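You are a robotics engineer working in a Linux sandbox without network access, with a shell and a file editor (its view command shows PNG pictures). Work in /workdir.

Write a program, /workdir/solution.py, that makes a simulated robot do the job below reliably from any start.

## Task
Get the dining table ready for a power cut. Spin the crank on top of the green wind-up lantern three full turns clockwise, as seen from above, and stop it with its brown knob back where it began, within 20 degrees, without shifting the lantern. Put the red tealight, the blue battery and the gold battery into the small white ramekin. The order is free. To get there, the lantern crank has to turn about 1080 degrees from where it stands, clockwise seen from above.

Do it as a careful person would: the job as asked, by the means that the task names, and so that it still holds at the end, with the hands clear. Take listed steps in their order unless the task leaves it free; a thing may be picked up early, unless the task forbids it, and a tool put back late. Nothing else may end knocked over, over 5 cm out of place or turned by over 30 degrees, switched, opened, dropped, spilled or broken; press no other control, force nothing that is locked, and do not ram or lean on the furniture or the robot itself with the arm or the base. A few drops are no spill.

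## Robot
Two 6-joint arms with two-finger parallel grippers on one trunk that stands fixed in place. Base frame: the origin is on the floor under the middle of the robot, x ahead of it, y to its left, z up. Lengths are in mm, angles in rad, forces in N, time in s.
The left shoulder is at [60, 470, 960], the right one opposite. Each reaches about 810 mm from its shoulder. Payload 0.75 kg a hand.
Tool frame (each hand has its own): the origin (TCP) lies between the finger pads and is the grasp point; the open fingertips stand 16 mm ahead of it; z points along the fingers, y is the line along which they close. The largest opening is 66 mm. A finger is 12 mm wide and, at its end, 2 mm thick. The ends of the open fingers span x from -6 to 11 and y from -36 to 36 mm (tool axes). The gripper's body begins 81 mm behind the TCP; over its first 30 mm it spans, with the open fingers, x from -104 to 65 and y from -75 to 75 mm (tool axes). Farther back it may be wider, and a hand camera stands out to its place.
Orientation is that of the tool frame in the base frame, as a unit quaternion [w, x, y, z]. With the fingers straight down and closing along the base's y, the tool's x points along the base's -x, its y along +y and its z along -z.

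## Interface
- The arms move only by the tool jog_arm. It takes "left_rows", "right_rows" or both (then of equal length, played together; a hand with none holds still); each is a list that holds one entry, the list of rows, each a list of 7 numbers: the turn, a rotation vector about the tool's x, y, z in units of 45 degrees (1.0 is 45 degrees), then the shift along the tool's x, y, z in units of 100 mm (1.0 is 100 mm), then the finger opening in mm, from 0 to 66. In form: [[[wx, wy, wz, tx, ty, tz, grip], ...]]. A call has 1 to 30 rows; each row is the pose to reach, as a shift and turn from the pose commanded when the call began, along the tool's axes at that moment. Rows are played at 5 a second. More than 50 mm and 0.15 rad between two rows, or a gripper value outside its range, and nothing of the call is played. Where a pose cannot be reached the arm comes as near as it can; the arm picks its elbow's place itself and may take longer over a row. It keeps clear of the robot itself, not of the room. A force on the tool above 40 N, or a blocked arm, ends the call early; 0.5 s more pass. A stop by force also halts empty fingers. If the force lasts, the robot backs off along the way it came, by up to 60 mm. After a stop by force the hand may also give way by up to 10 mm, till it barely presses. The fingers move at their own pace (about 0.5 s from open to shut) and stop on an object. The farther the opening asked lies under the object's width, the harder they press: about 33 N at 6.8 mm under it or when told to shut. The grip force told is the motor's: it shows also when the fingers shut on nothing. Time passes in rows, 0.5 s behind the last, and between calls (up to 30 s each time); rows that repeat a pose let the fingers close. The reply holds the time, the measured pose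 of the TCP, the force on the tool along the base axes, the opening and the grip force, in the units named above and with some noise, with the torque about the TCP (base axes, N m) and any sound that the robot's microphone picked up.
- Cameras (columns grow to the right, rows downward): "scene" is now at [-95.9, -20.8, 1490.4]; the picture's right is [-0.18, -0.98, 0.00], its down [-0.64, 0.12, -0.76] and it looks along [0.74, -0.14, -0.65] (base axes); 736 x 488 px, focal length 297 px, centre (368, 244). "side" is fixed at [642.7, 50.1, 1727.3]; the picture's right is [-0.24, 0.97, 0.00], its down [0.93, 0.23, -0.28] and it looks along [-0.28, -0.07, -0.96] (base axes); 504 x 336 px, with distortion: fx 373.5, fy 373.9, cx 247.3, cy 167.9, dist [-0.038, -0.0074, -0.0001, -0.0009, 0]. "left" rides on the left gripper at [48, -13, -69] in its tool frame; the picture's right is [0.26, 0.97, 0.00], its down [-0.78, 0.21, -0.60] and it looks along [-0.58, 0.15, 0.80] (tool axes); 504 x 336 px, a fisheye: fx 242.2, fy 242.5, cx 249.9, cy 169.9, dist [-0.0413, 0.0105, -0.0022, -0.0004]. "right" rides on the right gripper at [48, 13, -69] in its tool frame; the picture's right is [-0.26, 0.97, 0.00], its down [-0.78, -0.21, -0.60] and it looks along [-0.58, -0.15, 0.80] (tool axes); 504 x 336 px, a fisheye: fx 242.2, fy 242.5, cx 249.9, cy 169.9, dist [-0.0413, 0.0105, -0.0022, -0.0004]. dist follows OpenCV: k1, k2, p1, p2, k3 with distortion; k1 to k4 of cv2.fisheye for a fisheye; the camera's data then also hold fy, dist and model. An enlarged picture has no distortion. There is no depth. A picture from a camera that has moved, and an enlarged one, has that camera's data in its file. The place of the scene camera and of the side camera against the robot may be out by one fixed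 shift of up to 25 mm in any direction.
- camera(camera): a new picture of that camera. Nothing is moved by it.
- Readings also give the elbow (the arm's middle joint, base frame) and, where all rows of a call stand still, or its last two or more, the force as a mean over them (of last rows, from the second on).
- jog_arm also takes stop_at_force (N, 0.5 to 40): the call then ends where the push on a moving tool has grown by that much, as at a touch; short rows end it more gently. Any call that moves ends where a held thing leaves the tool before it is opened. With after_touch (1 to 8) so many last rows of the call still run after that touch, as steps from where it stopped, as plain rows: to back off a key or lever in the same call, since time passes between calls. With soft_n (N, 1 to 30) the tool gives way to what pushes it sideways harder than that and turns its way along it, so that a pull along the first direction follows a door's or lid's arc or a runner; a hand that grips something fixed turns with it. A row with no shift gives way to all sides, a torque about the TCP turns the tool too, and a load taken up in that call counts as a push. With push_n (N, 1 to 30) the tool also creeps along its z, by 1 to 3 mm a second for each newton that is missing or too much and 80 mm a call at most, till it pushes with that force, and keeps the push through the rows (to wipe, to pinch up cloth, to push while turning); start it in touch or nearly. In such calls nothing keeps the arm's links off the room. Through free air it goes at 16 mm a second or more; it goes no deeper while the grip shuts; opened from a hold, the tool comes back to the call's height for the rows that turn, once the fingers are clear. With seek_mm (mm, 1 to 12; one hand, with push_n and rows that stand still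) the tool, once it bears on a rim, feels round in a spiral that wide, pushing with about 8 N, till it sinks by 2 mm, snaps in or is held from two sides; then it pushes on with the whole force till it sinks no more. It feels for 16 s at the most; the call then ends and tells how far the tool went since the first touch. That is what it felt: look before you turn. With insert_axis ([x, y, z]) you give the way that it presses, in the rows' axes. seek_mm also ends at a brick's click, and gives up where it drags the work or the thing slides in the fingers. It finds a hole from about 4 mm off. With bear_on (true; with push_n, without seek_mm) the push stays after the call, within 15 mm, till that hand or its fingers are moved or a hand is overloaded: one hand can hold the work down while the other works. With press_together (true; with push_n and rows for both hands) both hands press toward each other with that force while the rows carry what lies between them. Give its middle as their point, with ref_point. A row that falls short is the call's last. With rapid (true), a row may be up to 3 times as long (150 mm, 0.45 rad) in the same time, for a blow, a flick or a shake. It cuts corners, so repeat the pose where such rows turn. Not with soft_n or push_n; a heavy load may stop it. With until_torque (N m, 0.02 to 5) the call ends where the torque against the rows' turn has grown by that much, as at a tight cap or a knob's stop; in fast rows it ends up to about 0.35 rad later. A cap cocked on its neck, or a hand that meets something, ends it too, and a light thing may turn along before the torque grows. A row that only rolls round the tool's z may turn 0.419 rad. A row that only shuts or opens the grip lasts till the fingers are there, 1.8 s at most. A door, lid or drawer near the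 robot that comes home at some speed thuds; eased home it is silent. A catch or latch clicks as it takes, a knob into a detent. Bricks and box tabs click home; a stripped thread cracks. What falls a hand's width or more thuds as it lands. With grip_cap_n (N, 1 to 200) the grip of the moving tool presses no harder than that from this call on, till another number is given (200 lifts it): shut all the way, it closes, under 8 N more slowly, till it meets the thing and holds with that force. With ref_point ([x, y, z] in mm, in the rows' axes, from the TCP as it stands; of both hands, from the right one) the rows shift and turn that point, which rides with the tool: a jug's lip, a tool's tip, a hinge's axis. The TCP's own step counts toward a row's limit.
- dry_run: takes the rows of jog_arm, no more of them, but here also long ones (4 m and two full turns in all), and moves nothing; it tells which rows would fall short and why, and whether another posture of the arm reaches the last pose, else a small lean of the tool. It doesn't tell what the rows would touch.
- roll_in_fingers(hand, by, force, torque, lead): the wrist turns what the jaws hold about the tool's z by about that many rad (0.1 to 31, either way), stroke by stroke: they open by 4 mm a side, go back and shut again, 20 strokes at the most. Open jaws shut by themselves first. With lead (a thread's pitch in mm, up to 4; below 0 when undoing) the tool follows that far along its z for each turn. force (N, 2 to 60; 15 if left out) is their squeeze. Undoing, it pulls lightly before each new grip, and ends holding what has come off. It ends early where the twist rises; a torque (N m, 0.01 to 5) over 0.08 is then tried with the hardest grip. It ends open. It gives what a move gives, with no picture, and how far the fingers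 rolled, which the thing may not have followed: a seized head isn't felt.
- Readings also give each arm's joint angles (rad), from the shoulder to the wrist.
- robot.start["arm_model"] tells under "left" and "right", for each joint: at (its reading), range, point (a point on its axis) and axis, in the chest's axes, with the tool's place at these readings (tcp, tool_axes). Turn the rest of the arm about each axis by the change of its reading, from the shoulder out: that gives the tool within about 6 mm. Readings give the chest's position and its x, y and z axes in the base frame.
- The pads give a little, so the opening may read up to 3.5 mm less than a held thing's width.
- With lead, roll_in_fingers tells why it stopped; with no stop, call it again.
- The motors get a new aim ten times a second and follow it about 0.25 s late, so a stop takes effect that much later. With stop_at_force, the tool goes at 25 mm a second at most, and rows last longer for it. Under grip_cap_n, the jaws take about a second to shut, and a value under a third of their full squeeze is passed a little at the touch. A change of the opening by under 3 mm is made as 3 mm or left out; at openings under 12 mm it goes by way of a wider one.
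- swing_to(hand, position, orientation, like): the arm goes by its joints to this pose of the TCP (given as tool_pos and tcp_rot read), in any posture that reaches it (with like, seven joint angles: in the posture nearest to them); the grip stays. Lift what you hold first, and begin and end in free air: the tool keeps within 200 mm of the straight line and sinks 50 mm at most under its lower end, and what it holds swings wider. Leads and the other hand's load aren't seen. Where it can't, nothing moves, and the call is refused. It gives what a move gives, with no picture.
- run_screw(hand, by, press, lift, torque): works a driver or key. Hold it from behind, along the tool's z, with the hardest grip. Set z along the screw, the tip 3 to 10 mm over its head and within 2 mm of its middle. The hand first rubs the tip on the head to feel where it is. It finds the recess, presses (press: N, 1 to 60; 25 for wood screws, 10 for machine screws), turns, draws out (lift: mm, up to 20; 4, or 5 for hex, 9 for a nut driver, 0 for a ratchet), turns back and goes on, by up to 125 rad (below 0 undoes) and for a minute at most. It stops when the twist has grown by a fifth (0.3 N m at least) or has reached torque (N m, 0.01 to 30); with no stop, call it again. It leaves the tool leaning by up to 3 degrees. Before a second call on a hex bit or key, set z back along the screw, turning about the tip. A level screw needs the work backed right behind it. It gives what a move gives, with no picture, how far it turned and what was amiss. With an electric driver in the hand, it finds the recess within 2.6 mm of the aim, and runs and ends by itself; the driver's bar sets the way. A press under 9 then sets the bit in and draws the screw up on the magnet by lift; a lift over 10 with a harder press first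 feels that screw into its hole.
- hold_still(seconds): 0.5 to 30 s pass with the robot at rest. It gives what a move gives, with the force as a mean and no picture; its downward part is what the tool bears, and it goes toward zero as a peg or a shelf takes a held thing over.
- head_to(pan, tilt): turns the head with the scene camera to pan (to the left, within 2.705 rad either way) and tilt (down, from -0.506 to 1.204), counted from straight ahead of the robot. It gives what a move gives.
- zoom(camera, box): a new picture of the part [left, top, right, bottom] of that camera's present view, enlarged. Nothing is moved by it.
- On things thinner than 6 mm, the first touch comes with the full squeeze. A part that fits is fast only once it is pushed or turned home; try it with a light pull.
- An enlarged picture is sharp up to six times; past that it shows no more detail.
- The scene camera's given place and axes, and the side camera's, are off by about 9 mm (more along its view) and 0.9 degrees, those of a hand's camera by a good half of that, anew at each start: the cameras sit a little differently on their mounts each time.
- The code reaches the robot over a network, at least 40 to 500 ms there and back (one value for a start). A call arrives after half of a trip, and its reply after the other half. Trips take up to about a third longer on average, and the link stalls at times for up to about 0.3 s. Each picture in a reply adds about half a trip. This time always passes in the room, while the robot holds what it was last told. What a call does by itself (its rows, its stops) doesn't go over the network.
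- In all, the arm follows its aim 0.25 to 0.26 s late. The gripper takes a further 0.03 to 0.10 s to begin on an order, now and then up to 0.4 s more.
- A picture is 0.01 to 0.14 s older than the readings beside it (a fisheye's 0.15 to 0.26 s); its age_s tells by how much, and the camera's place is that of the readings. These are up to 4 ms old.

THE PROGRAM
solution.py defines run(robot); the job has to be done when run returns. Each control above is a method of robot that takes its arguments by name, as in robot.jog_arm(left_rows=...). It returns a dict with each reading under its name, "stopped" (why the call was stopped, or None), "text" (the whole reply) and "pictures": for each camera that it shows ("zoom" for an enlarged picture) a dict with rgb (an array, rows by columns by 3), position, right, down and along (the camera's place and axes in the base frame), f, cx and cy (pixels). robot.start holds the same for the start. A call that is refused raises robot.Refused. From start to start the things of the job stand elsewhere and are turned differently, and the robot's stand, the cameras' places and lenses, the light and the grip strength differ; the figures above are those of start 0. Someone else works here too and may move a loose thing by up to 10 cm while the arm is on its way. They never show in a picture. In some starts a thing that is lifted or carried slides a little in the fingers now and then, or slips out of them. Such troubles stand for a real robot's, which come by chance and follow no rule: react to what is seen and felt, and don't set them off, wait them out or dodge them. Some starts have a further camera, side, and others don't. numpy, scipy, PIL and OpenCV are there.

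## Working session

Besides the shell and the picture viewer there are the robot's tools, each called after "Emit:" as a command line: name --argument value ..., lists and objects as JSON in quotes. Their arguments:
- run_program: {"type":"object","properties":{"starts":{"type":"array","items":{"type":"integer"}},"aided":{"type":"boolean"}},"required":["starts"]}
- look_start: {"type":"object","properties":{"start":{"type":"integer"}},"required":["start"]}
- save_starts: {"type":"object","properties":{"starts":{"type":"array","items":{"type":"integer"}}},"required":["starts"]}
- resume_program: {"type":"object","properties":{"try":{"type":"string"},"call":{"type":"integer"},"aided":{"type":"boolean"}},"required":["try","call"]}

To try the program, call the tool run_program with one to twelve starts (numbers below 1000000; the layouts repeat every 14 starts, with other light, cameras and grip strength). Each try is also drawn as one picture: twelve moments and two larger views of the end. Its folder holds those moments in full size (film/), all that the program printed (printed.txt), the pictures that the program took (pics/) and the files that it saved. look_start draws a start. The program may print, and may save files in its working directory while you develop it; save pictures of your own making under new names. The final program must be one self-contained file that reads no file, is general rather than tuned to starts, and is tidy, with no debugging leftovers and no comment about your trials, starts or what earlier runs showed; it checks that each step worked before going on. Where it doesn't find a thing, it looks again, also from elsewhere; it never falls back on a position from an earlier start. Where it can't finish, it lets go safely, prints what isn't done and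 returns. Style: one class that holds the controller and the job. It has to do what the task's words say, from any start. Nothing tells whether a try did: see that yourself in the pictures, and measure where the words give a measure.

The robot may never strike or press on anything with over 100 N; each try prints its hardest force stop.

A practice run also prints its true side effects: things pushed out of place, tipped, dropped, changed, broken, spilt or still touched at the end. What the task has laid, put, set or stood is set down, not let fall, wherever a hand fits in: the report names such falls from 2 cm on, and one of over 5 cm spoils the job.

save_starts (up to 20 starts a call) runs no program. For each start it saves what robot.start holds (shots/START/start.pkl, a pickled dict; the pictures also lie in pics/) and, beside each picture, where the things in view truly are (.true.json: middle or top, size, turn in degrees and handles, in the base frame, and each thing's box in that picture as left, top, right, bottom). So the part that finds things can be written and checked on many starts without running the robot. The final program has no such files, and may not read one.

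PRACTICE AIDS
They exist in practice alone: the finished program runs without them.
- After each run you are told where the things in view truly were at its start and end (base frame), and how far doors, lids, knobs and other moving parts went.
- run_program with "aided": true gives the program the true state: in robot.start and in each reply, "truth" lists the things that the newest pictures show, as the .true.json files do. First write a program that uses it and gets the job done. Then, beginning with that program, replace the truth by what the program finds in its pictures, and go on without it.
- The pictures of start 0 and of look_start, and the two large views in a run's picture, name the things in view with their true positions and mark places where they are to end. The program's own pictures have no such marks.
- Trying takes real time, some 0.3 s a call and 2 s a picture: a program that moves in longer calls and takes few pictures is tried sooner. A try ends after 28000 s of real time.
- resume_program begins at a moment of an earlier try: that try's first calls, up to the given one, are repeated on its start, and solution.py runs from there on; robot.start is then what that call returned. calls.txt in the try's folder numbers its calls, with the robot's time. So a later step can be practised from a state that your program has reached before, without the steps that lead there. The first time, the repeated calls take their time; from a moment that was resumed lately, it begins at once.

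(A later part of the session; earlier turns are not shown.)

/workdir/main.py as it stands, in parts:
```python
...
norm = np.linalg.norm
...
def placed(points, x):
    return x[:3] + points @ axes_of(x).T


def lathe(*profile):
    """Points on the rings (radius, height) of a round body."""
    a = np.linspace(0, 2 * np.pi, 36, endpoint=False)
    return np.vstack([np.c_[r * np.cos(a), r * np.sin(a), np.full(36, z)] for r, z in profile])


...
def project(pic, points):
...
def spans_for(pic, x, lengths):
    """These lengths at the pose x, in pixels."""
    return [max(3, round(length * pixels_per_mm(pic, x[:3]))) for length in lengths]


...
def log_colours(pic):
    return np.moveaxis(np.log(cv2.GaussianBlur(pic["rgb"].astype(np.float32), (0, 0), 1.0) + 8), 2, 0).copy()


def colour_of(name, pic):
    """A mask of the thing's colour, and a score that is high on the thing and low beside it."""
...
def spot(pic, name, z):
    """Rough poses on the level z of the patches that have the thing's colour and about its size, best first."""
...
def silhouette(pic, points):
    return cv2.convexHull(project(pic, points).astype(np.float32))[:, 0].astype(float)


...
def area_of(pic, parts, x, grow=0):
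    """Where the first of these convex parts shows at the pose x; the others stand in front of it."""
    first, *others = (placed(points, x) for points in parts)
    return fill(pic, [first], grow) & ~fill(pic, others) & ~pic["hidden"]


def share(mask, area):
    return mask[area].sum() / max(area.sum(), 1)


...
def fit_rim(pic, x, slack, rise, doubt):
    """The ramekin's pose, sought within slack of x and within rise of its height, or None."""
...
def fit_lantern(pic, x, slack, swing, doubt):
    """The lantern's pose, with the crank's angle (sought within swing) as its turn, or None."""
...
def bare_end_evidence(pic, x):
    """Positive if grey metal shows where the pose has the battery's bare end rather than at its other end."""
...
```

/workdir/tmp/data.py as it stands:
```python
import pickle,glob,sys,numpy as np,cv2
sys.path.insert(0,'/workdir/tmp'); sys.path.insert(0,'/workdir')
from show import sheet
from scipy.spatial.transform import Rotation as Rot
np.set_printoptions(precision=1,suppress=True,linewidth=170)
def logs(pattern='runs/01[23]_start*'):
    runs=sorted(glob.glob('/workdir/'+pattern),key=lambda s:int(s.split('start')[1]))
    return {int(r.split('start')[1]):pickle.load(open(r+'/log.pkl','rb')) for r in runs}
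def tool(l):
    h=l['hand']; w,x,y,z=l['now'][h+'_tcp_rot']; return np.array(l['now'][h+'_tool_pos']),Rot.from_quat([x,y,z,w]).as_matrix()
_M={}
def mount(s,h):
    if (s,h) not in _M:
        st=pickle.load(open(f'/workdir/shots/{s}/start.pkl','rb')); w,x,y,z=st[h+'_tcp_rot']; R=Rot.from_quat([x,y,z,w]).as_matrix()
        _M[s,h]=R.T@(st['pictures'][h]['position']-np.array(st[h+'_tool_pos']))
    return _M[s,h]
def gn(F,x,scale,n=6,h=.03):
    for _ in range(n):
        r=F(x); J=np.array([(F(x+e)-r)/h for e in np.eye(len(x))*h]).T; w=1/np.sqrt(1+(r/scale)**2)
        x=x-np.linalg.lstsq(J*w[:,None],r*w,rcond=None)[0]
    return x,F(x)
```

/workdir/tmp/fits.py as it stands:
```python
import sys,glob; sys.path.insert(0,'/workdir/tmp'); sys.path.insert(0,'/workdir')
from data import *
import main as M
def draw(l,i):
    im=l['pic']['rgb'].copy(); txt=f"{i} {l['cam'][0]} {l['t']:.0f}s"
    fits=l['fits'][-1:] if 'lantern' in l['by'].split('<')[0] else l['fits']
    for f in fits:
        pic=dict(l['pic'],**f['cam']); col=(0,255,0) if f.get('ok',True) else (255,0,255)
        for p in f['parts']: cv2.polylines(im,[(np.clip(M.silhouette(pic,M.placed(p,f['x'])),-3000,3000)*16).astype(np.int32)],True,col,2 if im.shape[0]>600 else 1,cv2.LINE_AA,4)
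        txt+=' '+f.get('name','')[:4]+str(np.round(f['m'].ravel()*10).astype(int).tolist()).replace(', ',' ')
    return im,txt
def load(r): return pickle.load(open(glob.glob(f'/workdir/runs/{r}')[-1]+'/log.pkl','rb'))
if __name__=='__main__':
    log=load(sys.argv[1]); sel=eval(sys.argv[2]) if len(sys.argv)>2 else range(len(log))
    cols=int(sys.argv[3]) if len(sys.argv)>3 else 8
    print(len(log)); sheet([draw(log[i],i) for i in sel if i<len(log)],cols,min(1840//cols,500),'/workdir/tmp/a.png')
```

View /workdir/tmp/a.png

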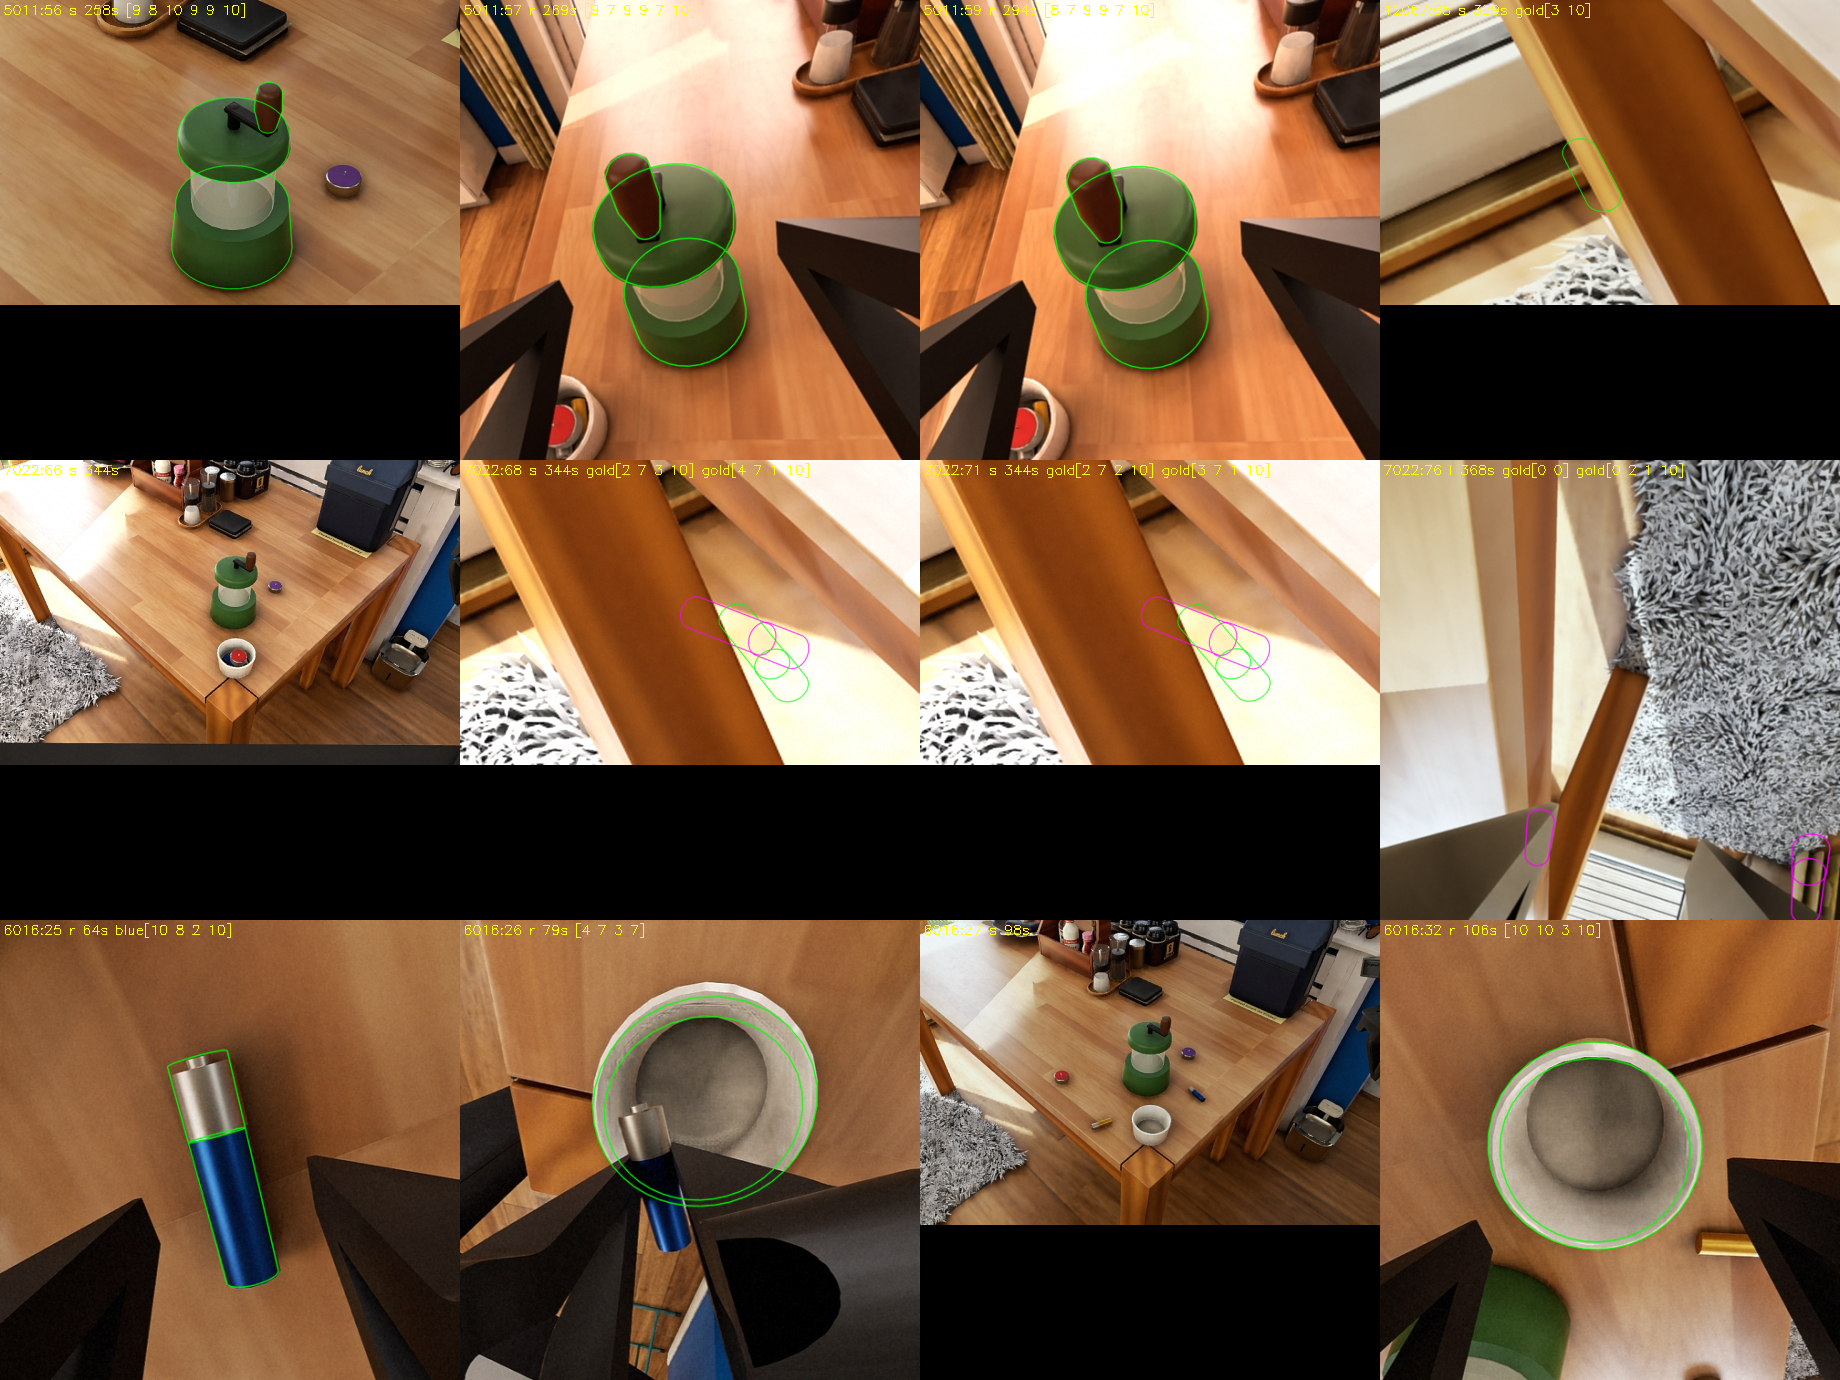

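```bash
cd /workdir/tmp; cat > t26.py <<'E'
from fits import *
import os
from multiprocessing import Pool
cv2.setNumThreads(1)
def P(l,f):
    sh=l['pic']['rgb'].shape[:2]
    return dict(l['pic'],**f['cam'],hidden=np.unpackbits(f['hidden'])[:sh[0]*sh[1]].reshape(sh)>0)
def job(d):
    if not os.path.exists(d+'/log.pkl'): return []
    log=pickle.load(open(d+'/log.pkl','rb')); out=[]
    for i,l in enumerate(log):
        if not l['fits']: continue
        f=l['fits'][-1]; b=l['by']
        if 'name' not in f and len(f['parts'])==2 and b.startswith('see<') and f['m'][0,0]>0.6:
            pic=P(l,f); c=M.log_colours(pic)
            ring=M.area_of(pic,[M.lathe((42.3,0))],f['x'])&~M.area_of(pic,[M.lathe((39.5,0))],f['x'])
            wood=M.area_of(pic,[M.lathe((70,0))],f['x'])&~M.area_of(pic,[M.lathe((55,0))],f['x'])
            out.append((d.split('/')[-1],i,l['cam'],'rim',*[np.median((c[0]-c[1])[a]) for a in (ring,wood)],*[np.median((c[2]-c[1])[a]) for a in (ring,wood)],np.median(c[1][ring])))
        if b.startswith('see_lantern') and len(f['parts'])==3:
            pic=P(l,f); c=M.log_colours(pic); x=f['x']
            cap=M.area_of(pic,[M.LANTERN_CAP,M.KNOB],x); kn=M.area_of(pic,[M.KNOB],x)
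            out.append((d.split('/')[-1],i,l['cam'],'lan',M.share(M.colour_of('lantern',pic)[0],cap),M.share(M.colour_of('knob',pic)[0],kn),np.percentile((c[1]-c[0])[cap],35),np.percentile((c[1]-c[2])[cap],35),np.percentile((c[0]-c[1])[kn],25)))
    return out
if __name__=='__main__':
    O=sum(Pool(2).map(job,sorted(glob.glob('/workdir/runs/03[1-9]_start*'))),[]); pickle.dump(O,open('t26.pkl','wb'))
E
time python3 t26.py; python3 - <<'E'
import pickle,numpy as np,collections
np.set_printoptions(precision=2,suppress=True,linewidth=160)
O=pickle.load(open('/workdir/tmp/t26.pkl','rb'))
G=collections.defaultdict(list)
for o in O: G[o[0],o[2],o[3]].append(o[4:])
for cam in ('scene','left','right'):
    A=np.array([np.median(v,0) for k,v in G.items() if k[1]==cam and k[2]=='rim']); S=np.array([np.std(v,0) for k,v in G.items() if k[1]==cam and k[2]=='rim'])
    print(cam,len(A),'rim r-g, wood r-g, rim b-g, wood b-g, g'); print(np.percentile(A,[0,10,50,90,100],axis=0).T, 'sd within',S.mean(0))
R=[]
for k,v in G.items():
    if k[2]=='lan' and (k[0],k[1],'rim') in G: R.append((k[0],k[1],np.min(v,0),np.median(G[k[0],k[1],'rim'],0)))
R.sort(key=lambda r:r[2][0])
for r in R[:10]: print(*r)
print()
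R.sort(key=lambda r:r[2][1])
for r in R[:5]: print(*r)
for cam in ('scene','hand'):
    Q=[r for r in R if (r[1]=='scene')==(cam=='scene')]
    X=np.array([r[2] for r in Q]); W=np.array([r[3] for r in Q]); print(cam,'corr cap g-r vs rim r-g',np.corrcoef(X[:,2],W[:,0])[0,1],'vs wood',np.corrcoef(X[:,2],W[:,1])[0,1],np.polyfit(W[:,0],X[:,2],1), np.percentile(X[:,2],[0,10,50,100]),np.percentile(X[:,3],[0,10,50,100]))
E
```

```text
scene 78 rim r-g, wood r-g, rim b-g, wood b-g, g
[[-0.02  0.01  0.03  0.08  0.16]
 [ 0.28  0.31  0.34  0.39  0.48]
 [-0.14 -0.09 -0.06 -0.04 -0.02]
 [-0.48 -0.44 -0.4  -0.38 -0.35]
 [ 5.16  5.29  5.38  5.44  5.52]] sd within [0. 0. 0. 0. 0.]
left 78 rim r-g, wood r-g, rim b-g, wood b-g, g
[[-0.02  0.01  0.03  0.06  0.11]
 [ 0.27  0.31  0.35  0.38  0.42]
 [-0.1  -0.08 -0.05 -0.03 -0.  ]
 [-0.52 -0.48 -0.44 -0.42 -0.38]
 [ 5.2   5.29  5.36  5.43  5.56]] sd within [0.   0.01 0.   0.01 0.04]
right 78 rim r-g, wood r-g, rim b-g, wood b-g, g
[[-0.05  0.01  0.03  0.07  0.19]
 [ 0.29  0.34  0.37  0.41  0.54]
 [-0.16 -0.08 -0.05 -0.03 -0.01]
 [-0.57 -0.49 -0.46 -0.42 -0.4 ]
 [ 5.17  5.29  5.35  5.41  5.5 ]] sd within [0.   0.01 0.   0.01 0.04]
039_start5011 right [0.51 0.98 0.06 0.54 0.56] [ 0.19  0.54 -0.16 -0.57  5.32]
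038_start153 right [0.74 0.83 0.31 0.39 0.24] [-0.04  0.31 -0.03 -0.44  5.4 ]
034_start130 scene [0.79 0.95 0.17 0.5  0.54] [ 0.16  0.48 -0.14 -0.48  5.38]
032_start111 right [0.79 0.87 0.2  0.45 0.33] [ 0.05  0.4  -0.07 -0.48  5.4 ]
032_start116 left [0.8  0.94 0.28 0.54 0.46] [ 0.09  0.38 -0.07 -0.48  5.37]
039_start11056 right [0.8  0.78 0.19 0.47 0.26] [ 0.1   0.44 -0.07 -0.48  5.31]
031_start104 right [0.8  0.92 0.23 0.41 0.32] [ 0.02  0.37 -0.04 -0.46  5.33]
039_start4007 right [0.8  0.87 0.27 0.38 0.28] [-0.    0.31 -0.02 -0.42  5.5 ]
032_start114 right [0.8  0.84 0.29 0.41 0.25] [-0.01  0.32 -0.04 -0.44  5.37]
035_start146 right [0.81 0.92 0.25 0.43 0.3 ] [ 0.03  0.37 -0.05 -0.45  5.33]

033_start127 right [0.83 0.76 0.19 0.46 0.31] [ 0.07  0.41 -0.07 -0.47  5.39]
033_start123 right [0.82 0.76 0.26 0.41 0.27] [ 0.01  0.33 -0.04 -0.43  5.35]
039_start11056 right [0.8  0.78 0.19 0.47 0.26] [ 0.1   0.44 -0.07 -0.48  5.31]
033_start125 right [0.82 0.8  0.19 0.43 0.33] [ 0.06  0.39 -0.08 -0.48  5.34]
038_start149 left [0.84 0.81 0.33 0.51 0.39] [ 0.03  0.34 -0.05 -0.44  5.36]
scene corr cap g-r vs rim r-g -0.9631027827793751 vs wood -0.9358166755115395 [-1.15  0.35] [0.17 0.26 0.31 0.37] [0.37 0.4  0.44 0.5 ]
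hand corr cap g-r vs rim r-g -0.6707333224595939 vs wood -0.8200457770693207 [-1.16  0.31] [0.06 0.2  0.26 0.39] [0.38 0.41 0.46 0.55]
real	0m22.025s
user	0m31.222s
sys	0m4.343s
```

```bash
cd /workdir/tmp; cat > t27.py <<'E'
from t26 import *
O=pickle.load(open('t26.pkl','rb')); import collections
G=collections.defaultdict(list)
for o in O:
    if o[3]=='rim': G[o[0],o[2]].append((o[4],o[6]))
def gain(run,cam):
    a,b=np.median(G[run,cam],0); return np.exp([0.03-a,0,-0.05-b]).astype(np.float32)
def job(d):
    if not os.path.exists(d+'/log.pkl'): return []
    log=pickle.load(open(d+'/log.pkl','rb')); out=[]; run=d.split('/')[-1]; L=log[0]['fits'][-1]['x']
    for i,l in enumerate(log):
        for f in l['fits']:
            if f.get('name')=='gold battery' and f['ok'] and l['by'].startswith('see<') and 'inspect' not in l['by']:
                pic=P(l,f); pic['rgb']=pic['rgb']*gain(run,l['cam']); c=M.log_colours(pic); x=f['x']
                inner,near,far=(M.area_of(pic,f['parts'],x,by) for by in (0,*M.spans_for(pic,x,(2,6))))
                m=M.colour_of('gold battery',pic)[0]; rb=c[0]-c[2]
                out.append((run,i,l['cam'],np.linalg.norm((x-L)[:2]),f['m'][0,0],M.share(m,inner),M.share(m,far&~near),np.median(rb[inner]),np.median(rb[inner])-np.median(rb[far&~near]),np.percentile(rb[inner],75),M.bare_end_evidence(pic,x),*x[:2]))
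    return out
if __name__=='__main__':
    R=sum(Pool(2).map(job,sorted(glob.glob('/workdir/runs/03[1-9]_start*'))),[]); pickle.dump(R,open('t27.pkl','wb'))
    np.set_printoptions(precision=2,suppress=True,linewidth=160)
    print('dist edge inner ring rb drb rb75 bare')
    for cam in (True,False):
        A=np.array([r[3:11] for r in R if (r[2]=='scene')==cam and r[3]<420]); print(len(A)); print(np.percentile(A,[0,1,10,50,100],axis=0))
    seen=set()
    for r in R:
        if (r[3]>=420 or r[9]<0.9) and (r[0],round(r[11]/20)) not in seen: seen.add((r[0],round(r[11]/20))); print(r[:3],np.array(r[3:]))
E
python3 t27.py
```

```text
dist edge inner ring rb drb rb75 bare
293
[[114.73   0.4    0.71   0.     1.13   0.38   1.27   0.32]
 [117.2    0.44   0.72   0.     1.14   0.4    1.29   0.4 ]
 [124.12   0.57   0.89   0.     1.21   0.57   1.44   0.48]
 [191.44   0.85   0.95   0.     1.37   0.69   1.6    0.53]
 [276.91   1.     1.     0.01   1.59   0.87   1.99   0.8 ]]
179
[[ 96.9    0.41   0.47   0.     0.49  -0.15   0.7    0.16]
 [101.62   0.54   0.68   0.     0.66   0.05   0.93   0.18]
 [127.05   0.83   0.88   0.     1.24   0.49   1.39   0.31]
 [185.02   0.99   0.94   0.     1.46   0.7    1.62   0.58]
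 [281.61   1.     0.98   0.1    1.72   1.11   2.34   0.96]]
('032_start109', 25, 'left') [102.23   1.     0.47   0.     0.49  -0.15   0.7    0.55 638.79  96.9 ]
('034_start130', 85, 'scene') [496.72   0.38   0.     0.     0.05   0.01   0.07   0.   721.06 521.03]
('034_start130', 280, 'scene') [510.87   0.34   0.     0.     0.05  -0.19   0.1    0.09 737.76 533.34]
('038_start156', 24, 'left') [107.03   0.95   0.7    0.     0.64  -0.01   0.87   0.62 605.15  95.94]
('039_start12067', 65, 'scene') [646.38   0.34   0.39   0.07   0.92  -0.3    1.01   0.05 793.04 622.12]
('039_start7022', 68, 'scene') [590.56   0.37   0.36   0.01   0.26  -0.37   0.29   0.27 723.37 519.91]
('039_start7022', 93, 'scene') [592.45   0.37   0.3    0.     0.27  -0.36   0.38   1.79 730.7  520.04]
```

```bash
cd /workdir/tmp; cat > t28.py <<'E'
from t26 import *
np.set_printoptions(precision=1,suppress=True,linewidth=160)
log=load('039_start6016'); l=log[26]; f=l['fits'][-1]; pic=P(l,f)
print(f['x0'],f['x'],f['m'],l['q'],log[20]['fits'][-1]['x'],log[13]['fits'][-1]['x'])
for j in (45,47): print(log[j]['fits'][-1]['x'],log[j]['q'])
x=log[20]['fits'][-1]['x']
for rise in (27,45):
    print(rise,M.fit_rim(pic,x,rise,rise,(15,15,15,3,3,15)))
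print(M.fit_rim(pic,f['x']*(1,1,1,0,0,0),18,18,(15,15,15,3,3,15)))
im=pic['rgb'].copy(); im[pic['hidden']]//=2; im[pic['hidden'],2]+=100
for y,c in ((x,(255,0,0)),(f['x0'],(0,255,0))): cv2.polylines(im,[M.silhouette(pic,M.placed(M.lathe((41,0)),y)).astype(np.int32)],True,c,1)
sc=M.colour_of('ramekin',pic)[1]; sc=np.clip((sc-0.5)*110,0,255).astype(np.uint8)
cv2.imwrite('a.png',np.hstack([im[...,::-1],np.dstack([sc]*3)]))
E
python3 t28.py
```

```text
[447.3 -96.1 802.8   0.    0.    0. ] [447.2 -96.8 807.7   6.5  -4.4  -7.9] [[0.4 0.7]
 [0.3 0.7]] [0.7 1.  0.9 0.1 1.3 2.6] [438.3 -93.1 805.8   0.    0.    1. ] [434.8 -89.1 805.    1.3   2.6   0.7]
[448.4 -93.7 808.   -0.5  -0.2  -0.1] [ 0.8  0.8  1.2 -0.3  0.9 -0.1]
[447.5 -94.7 806.6   0.3   0.1   0.3] [ 0.8  0.8  1.2 -0.   1.   0. ]
27 None
45 None
[448.5 -94.  807.6  -0.9  -1.   -1.4]
```

View /workdir/tmp/a.png

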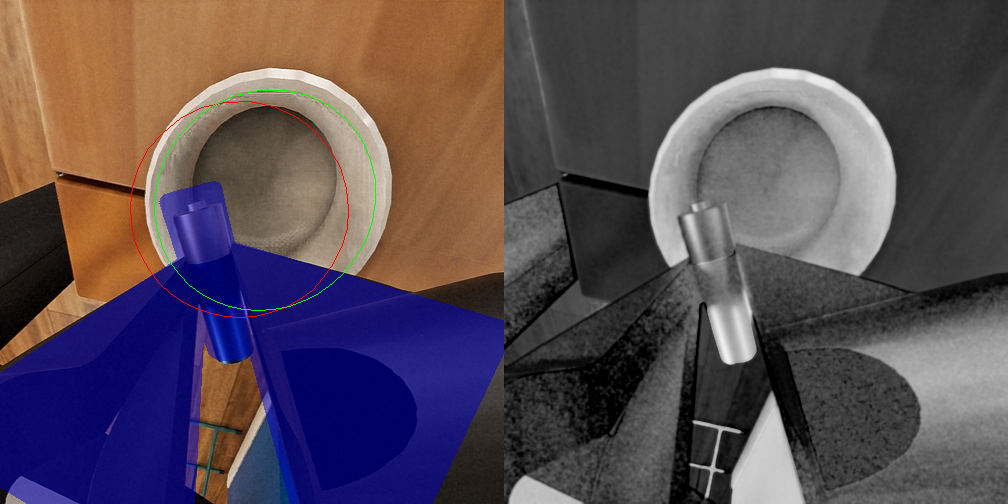

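```bash
cd /workdir/tmp; cat > t29.py <<'E'
from t26 import *
np.set_printoptions(precision=2,suppress=True,linewidth=200)
log=load('039_start6016'); l=log[26]; f=l['fits'][-1]; pic=P(l,f)
score=M.colour_of('ramekin',pic)[1]; known=np.pad(np.where(pic['hidden'],np.nan,score),1,constant_values=np.nan)
def ring(c,radius):
    at=M.project(pic,c+M.lathe((radius,0))); column,row=np.clip(at+1.5,0,np.array(known.shape[::-1])-1).astype(int).T
    return known[row,column]
for c in ([447.3,-96.1,802.8],[448.5,-94,807.6],[447.3,-93.1,808.8],[447.3,-93.1,805.8],[450.3,-93.1,808.8]):
    c=np.array(c); r=ring(c,41); a=np.clip(r-ring(c,46),-.25,.25); b=np.clip(r-ring(c,35),-.25,.1)
    print(c,np.nansum(a),np.nansum(b),np.isfinite(a).sum(),np.isfinite(b).sum())
print(pic['position'],f['x0'])
E
python3 t29.py
```

```text
[447.3 -96.1 802.8] 6.0 1.8815047 24 19
[448.5 -94.  807.6] 6.0 1.9350233 24 20
[447.3 -93.1 808.8] 5.75 0.33340132 23 23
[447.3 -93.1 805.8] 5.9190464 1.993003 24 22
[450.3 -93.1 808.8] 6.0 0.6495361 24 20
[466.99 -61.19 907.82] [447.3  -96.08 802.85   0.     0.     0.  ]
```

```bash
cd /workdir/tmp; cat >> t29.py <<'E'
im=cv2.resize(pic['rgb'][40:340,110:430],None,fx=2,fy=2); ims=[]
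for c in ([447.3,-96.1,802.8],[448.5,-94,807.6]):
    j=im.copy()
    for r,col in ((35,(255,0,0)),(41,(0,255,0)),(46,(0,0,255))):
        for p in M.project(pic,c+M.lathe((r,0))): cv2.circle(j,tuple(((p-(110,40))*2).astype(int)),3,col,-1)
    ims.append(j); print(ring(np.array(c),41),ring(np.array(c),46),sep='\n')
cv2.imwrite('a.png',np.hstack(ims)[...,::-1])
E
python3 t29.py | tail -8
```

```text
[447.3 -93.1 808.8] 5.75 0.33340132 23 23
[447.3 -93.1 805.8] 5.9190464 1.993003 24 22
[450.3 -93.1 808.8] 6.0 0.6495361 24 20
[466.99 -61.19 907.82] [447.3  -96.08 802.85   0.     0.     0.  ]
[2.2  2.14 2.16 2.03 2.   2.06 2.09 1.99 2.05 2.05 2.05 2.1  2.09 2.14 2.21 2.24 2.28 2.37  nan  nan  nan  nan  nan  nan  nan  nan  nan  nan  nan  nan 2.1  2.11 2.17 2.23 2.29 2.3 ]
[1.49 1.08 1.   1.   1.12 1.09 1.19 1.1  1.22 1.19 1.17 1.1  1.07 0.65 0.72 0.78 0.87 0.83  nan  nan  nan  nan  nan  nan  nan  nan  nan  nan  nan  nan 1.   1.15 1.03 1.16 1.02 1.24]
[2.29 2.23 2.22 2.23 2.43 2.36 2.29 2.3  2.26 2.25 2.25 2.28 2.24 2.25 2.22 2.32 2.3  2.27  nan  nan  nan  nan  nan  nan  nan  nan  nan  nan  nan  nan 2.22 2.17 2.16 2.26 2.38 2.32]
[0.93 0.97 1.02 1.03 1.09 1.08 1.06 1.06 1.09 1.11 1.11 1.11 1.08 1.1  0.82 0.76 0.87 0.86  nan  nan  nan  nan  nan  nan  nan  nan  nan  nan  nan  nan 0.76 0.9  0.93 0.96 0.94 0.93]
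```

View /workdir/tmp/a.png

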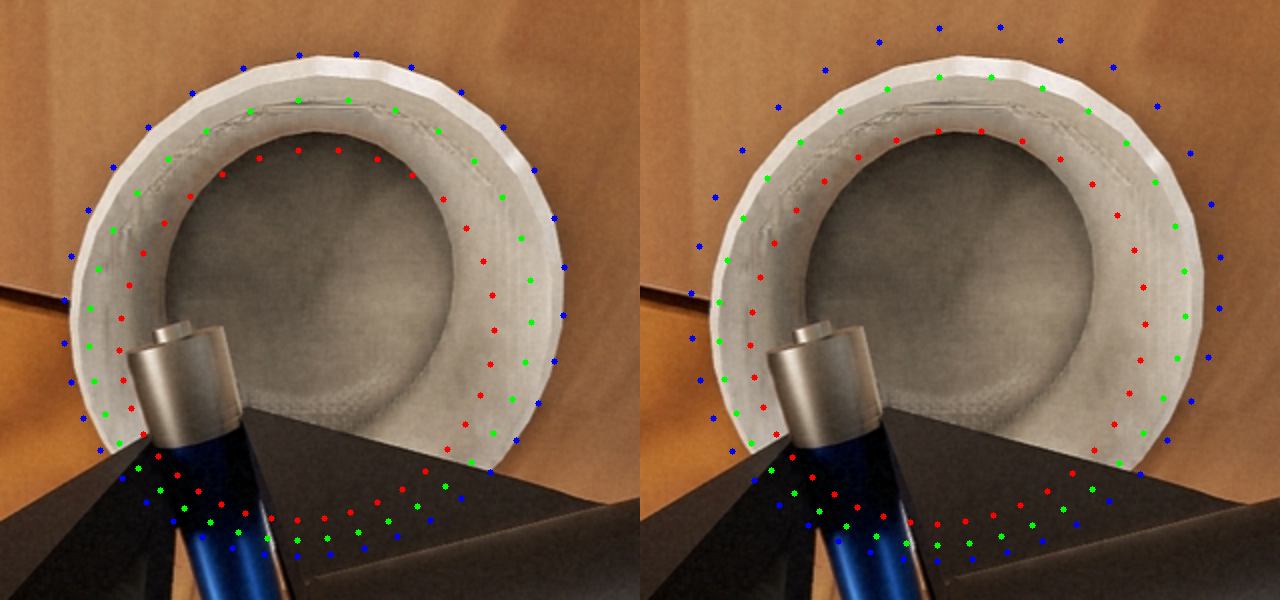

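```bash
cd /workdir/tmp; cat > t30.py <<'E'
from t27 import *
CS=(-0.25,-0.18,-0.12,0,0.12,0.18,0.25)
_c=M.colour_of
def job(d):
    if not os.path.exists(d+'/log.pkl'): return []
    log=pickle.load(open(d+'/log.pkl','rb')); run=d.split('/')[-1]; R=log[2]['fits'][-1]['x']; out=[]
    for c in CS:
        g=gain(run,'scene')*np.exp(np.array([c,0,-0.85*c])).astype(np.float32); row=[]
        pic=dict(log[1]['pic'],hidden=np.zeros(log[1]['pic']['rgb'].shape[:2],bool)); pic['rgb']=np.minimum(pic['rgb']*g,255)
        r,gg,b=M.log_colours(pic)
        for th in (0.36,0.45,np.median(r-b)-0.25,np.median(r-b)-0.15):
            M.colour_of=lambda n,p: ((r-b<th)&(gg>4.5),None)
            row.append(any(np.linalg.norm((x-R)[:2])<25 for x in M.spot(pic,'ramekin',R[2])[:6]))
        M.colour_of=_c
        l=log[0]; f=l['fits'][0]; pic=P(l,f); pic['rgb']=np.minimum(pic['rgb']*g,255)
        x=M.fit_lantern(pic,f['x0']+(10,10,10,0,0,0),70,180,(60,60,60,1,1,15))
        row+=[x is not None and np.linalg.norm((x-l['fits'][-1]['x'])[:3])<12, np.median(r-b)]
        out.append(row)
    return out
if __name__=='__main__':
    A=np.array([o for o in Pool(2).map(job,sorted(glob.glob('/workdir/runs/03[1-9]_start*'))[::2]) if o],float)
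    np.set_printoptions(precision=2,suppress=True); print(len(A)); print(np.c_[CS,A.mean(0),A[:,:,-1].std(0)])
E
time python3 t30.py
```

```text
39
[[-0.25  0.    0.    1.    1.    0.59  0.19  0.03]
 [-0.18  0.74  0.    1.    1.    1.    0.3   0.03]
 [-0.12  1.    0.92  1.    1.    1.    0.41  0.03]
 [ 0.    1.    1.    1.    1.    1.    0.61  0.03]
 [ 0.12  1.    1.    1.    1.    1.    0.82  0.03]
 [ 0.18  0.03  1.    1.    1.    1.    0.92  0.03]
 [ 0.25  0.    0.1   1.    1.    0.15  1.03  0.04]]
real	0m59.756s
user	1m47.275s
sys	0m4.651s
```

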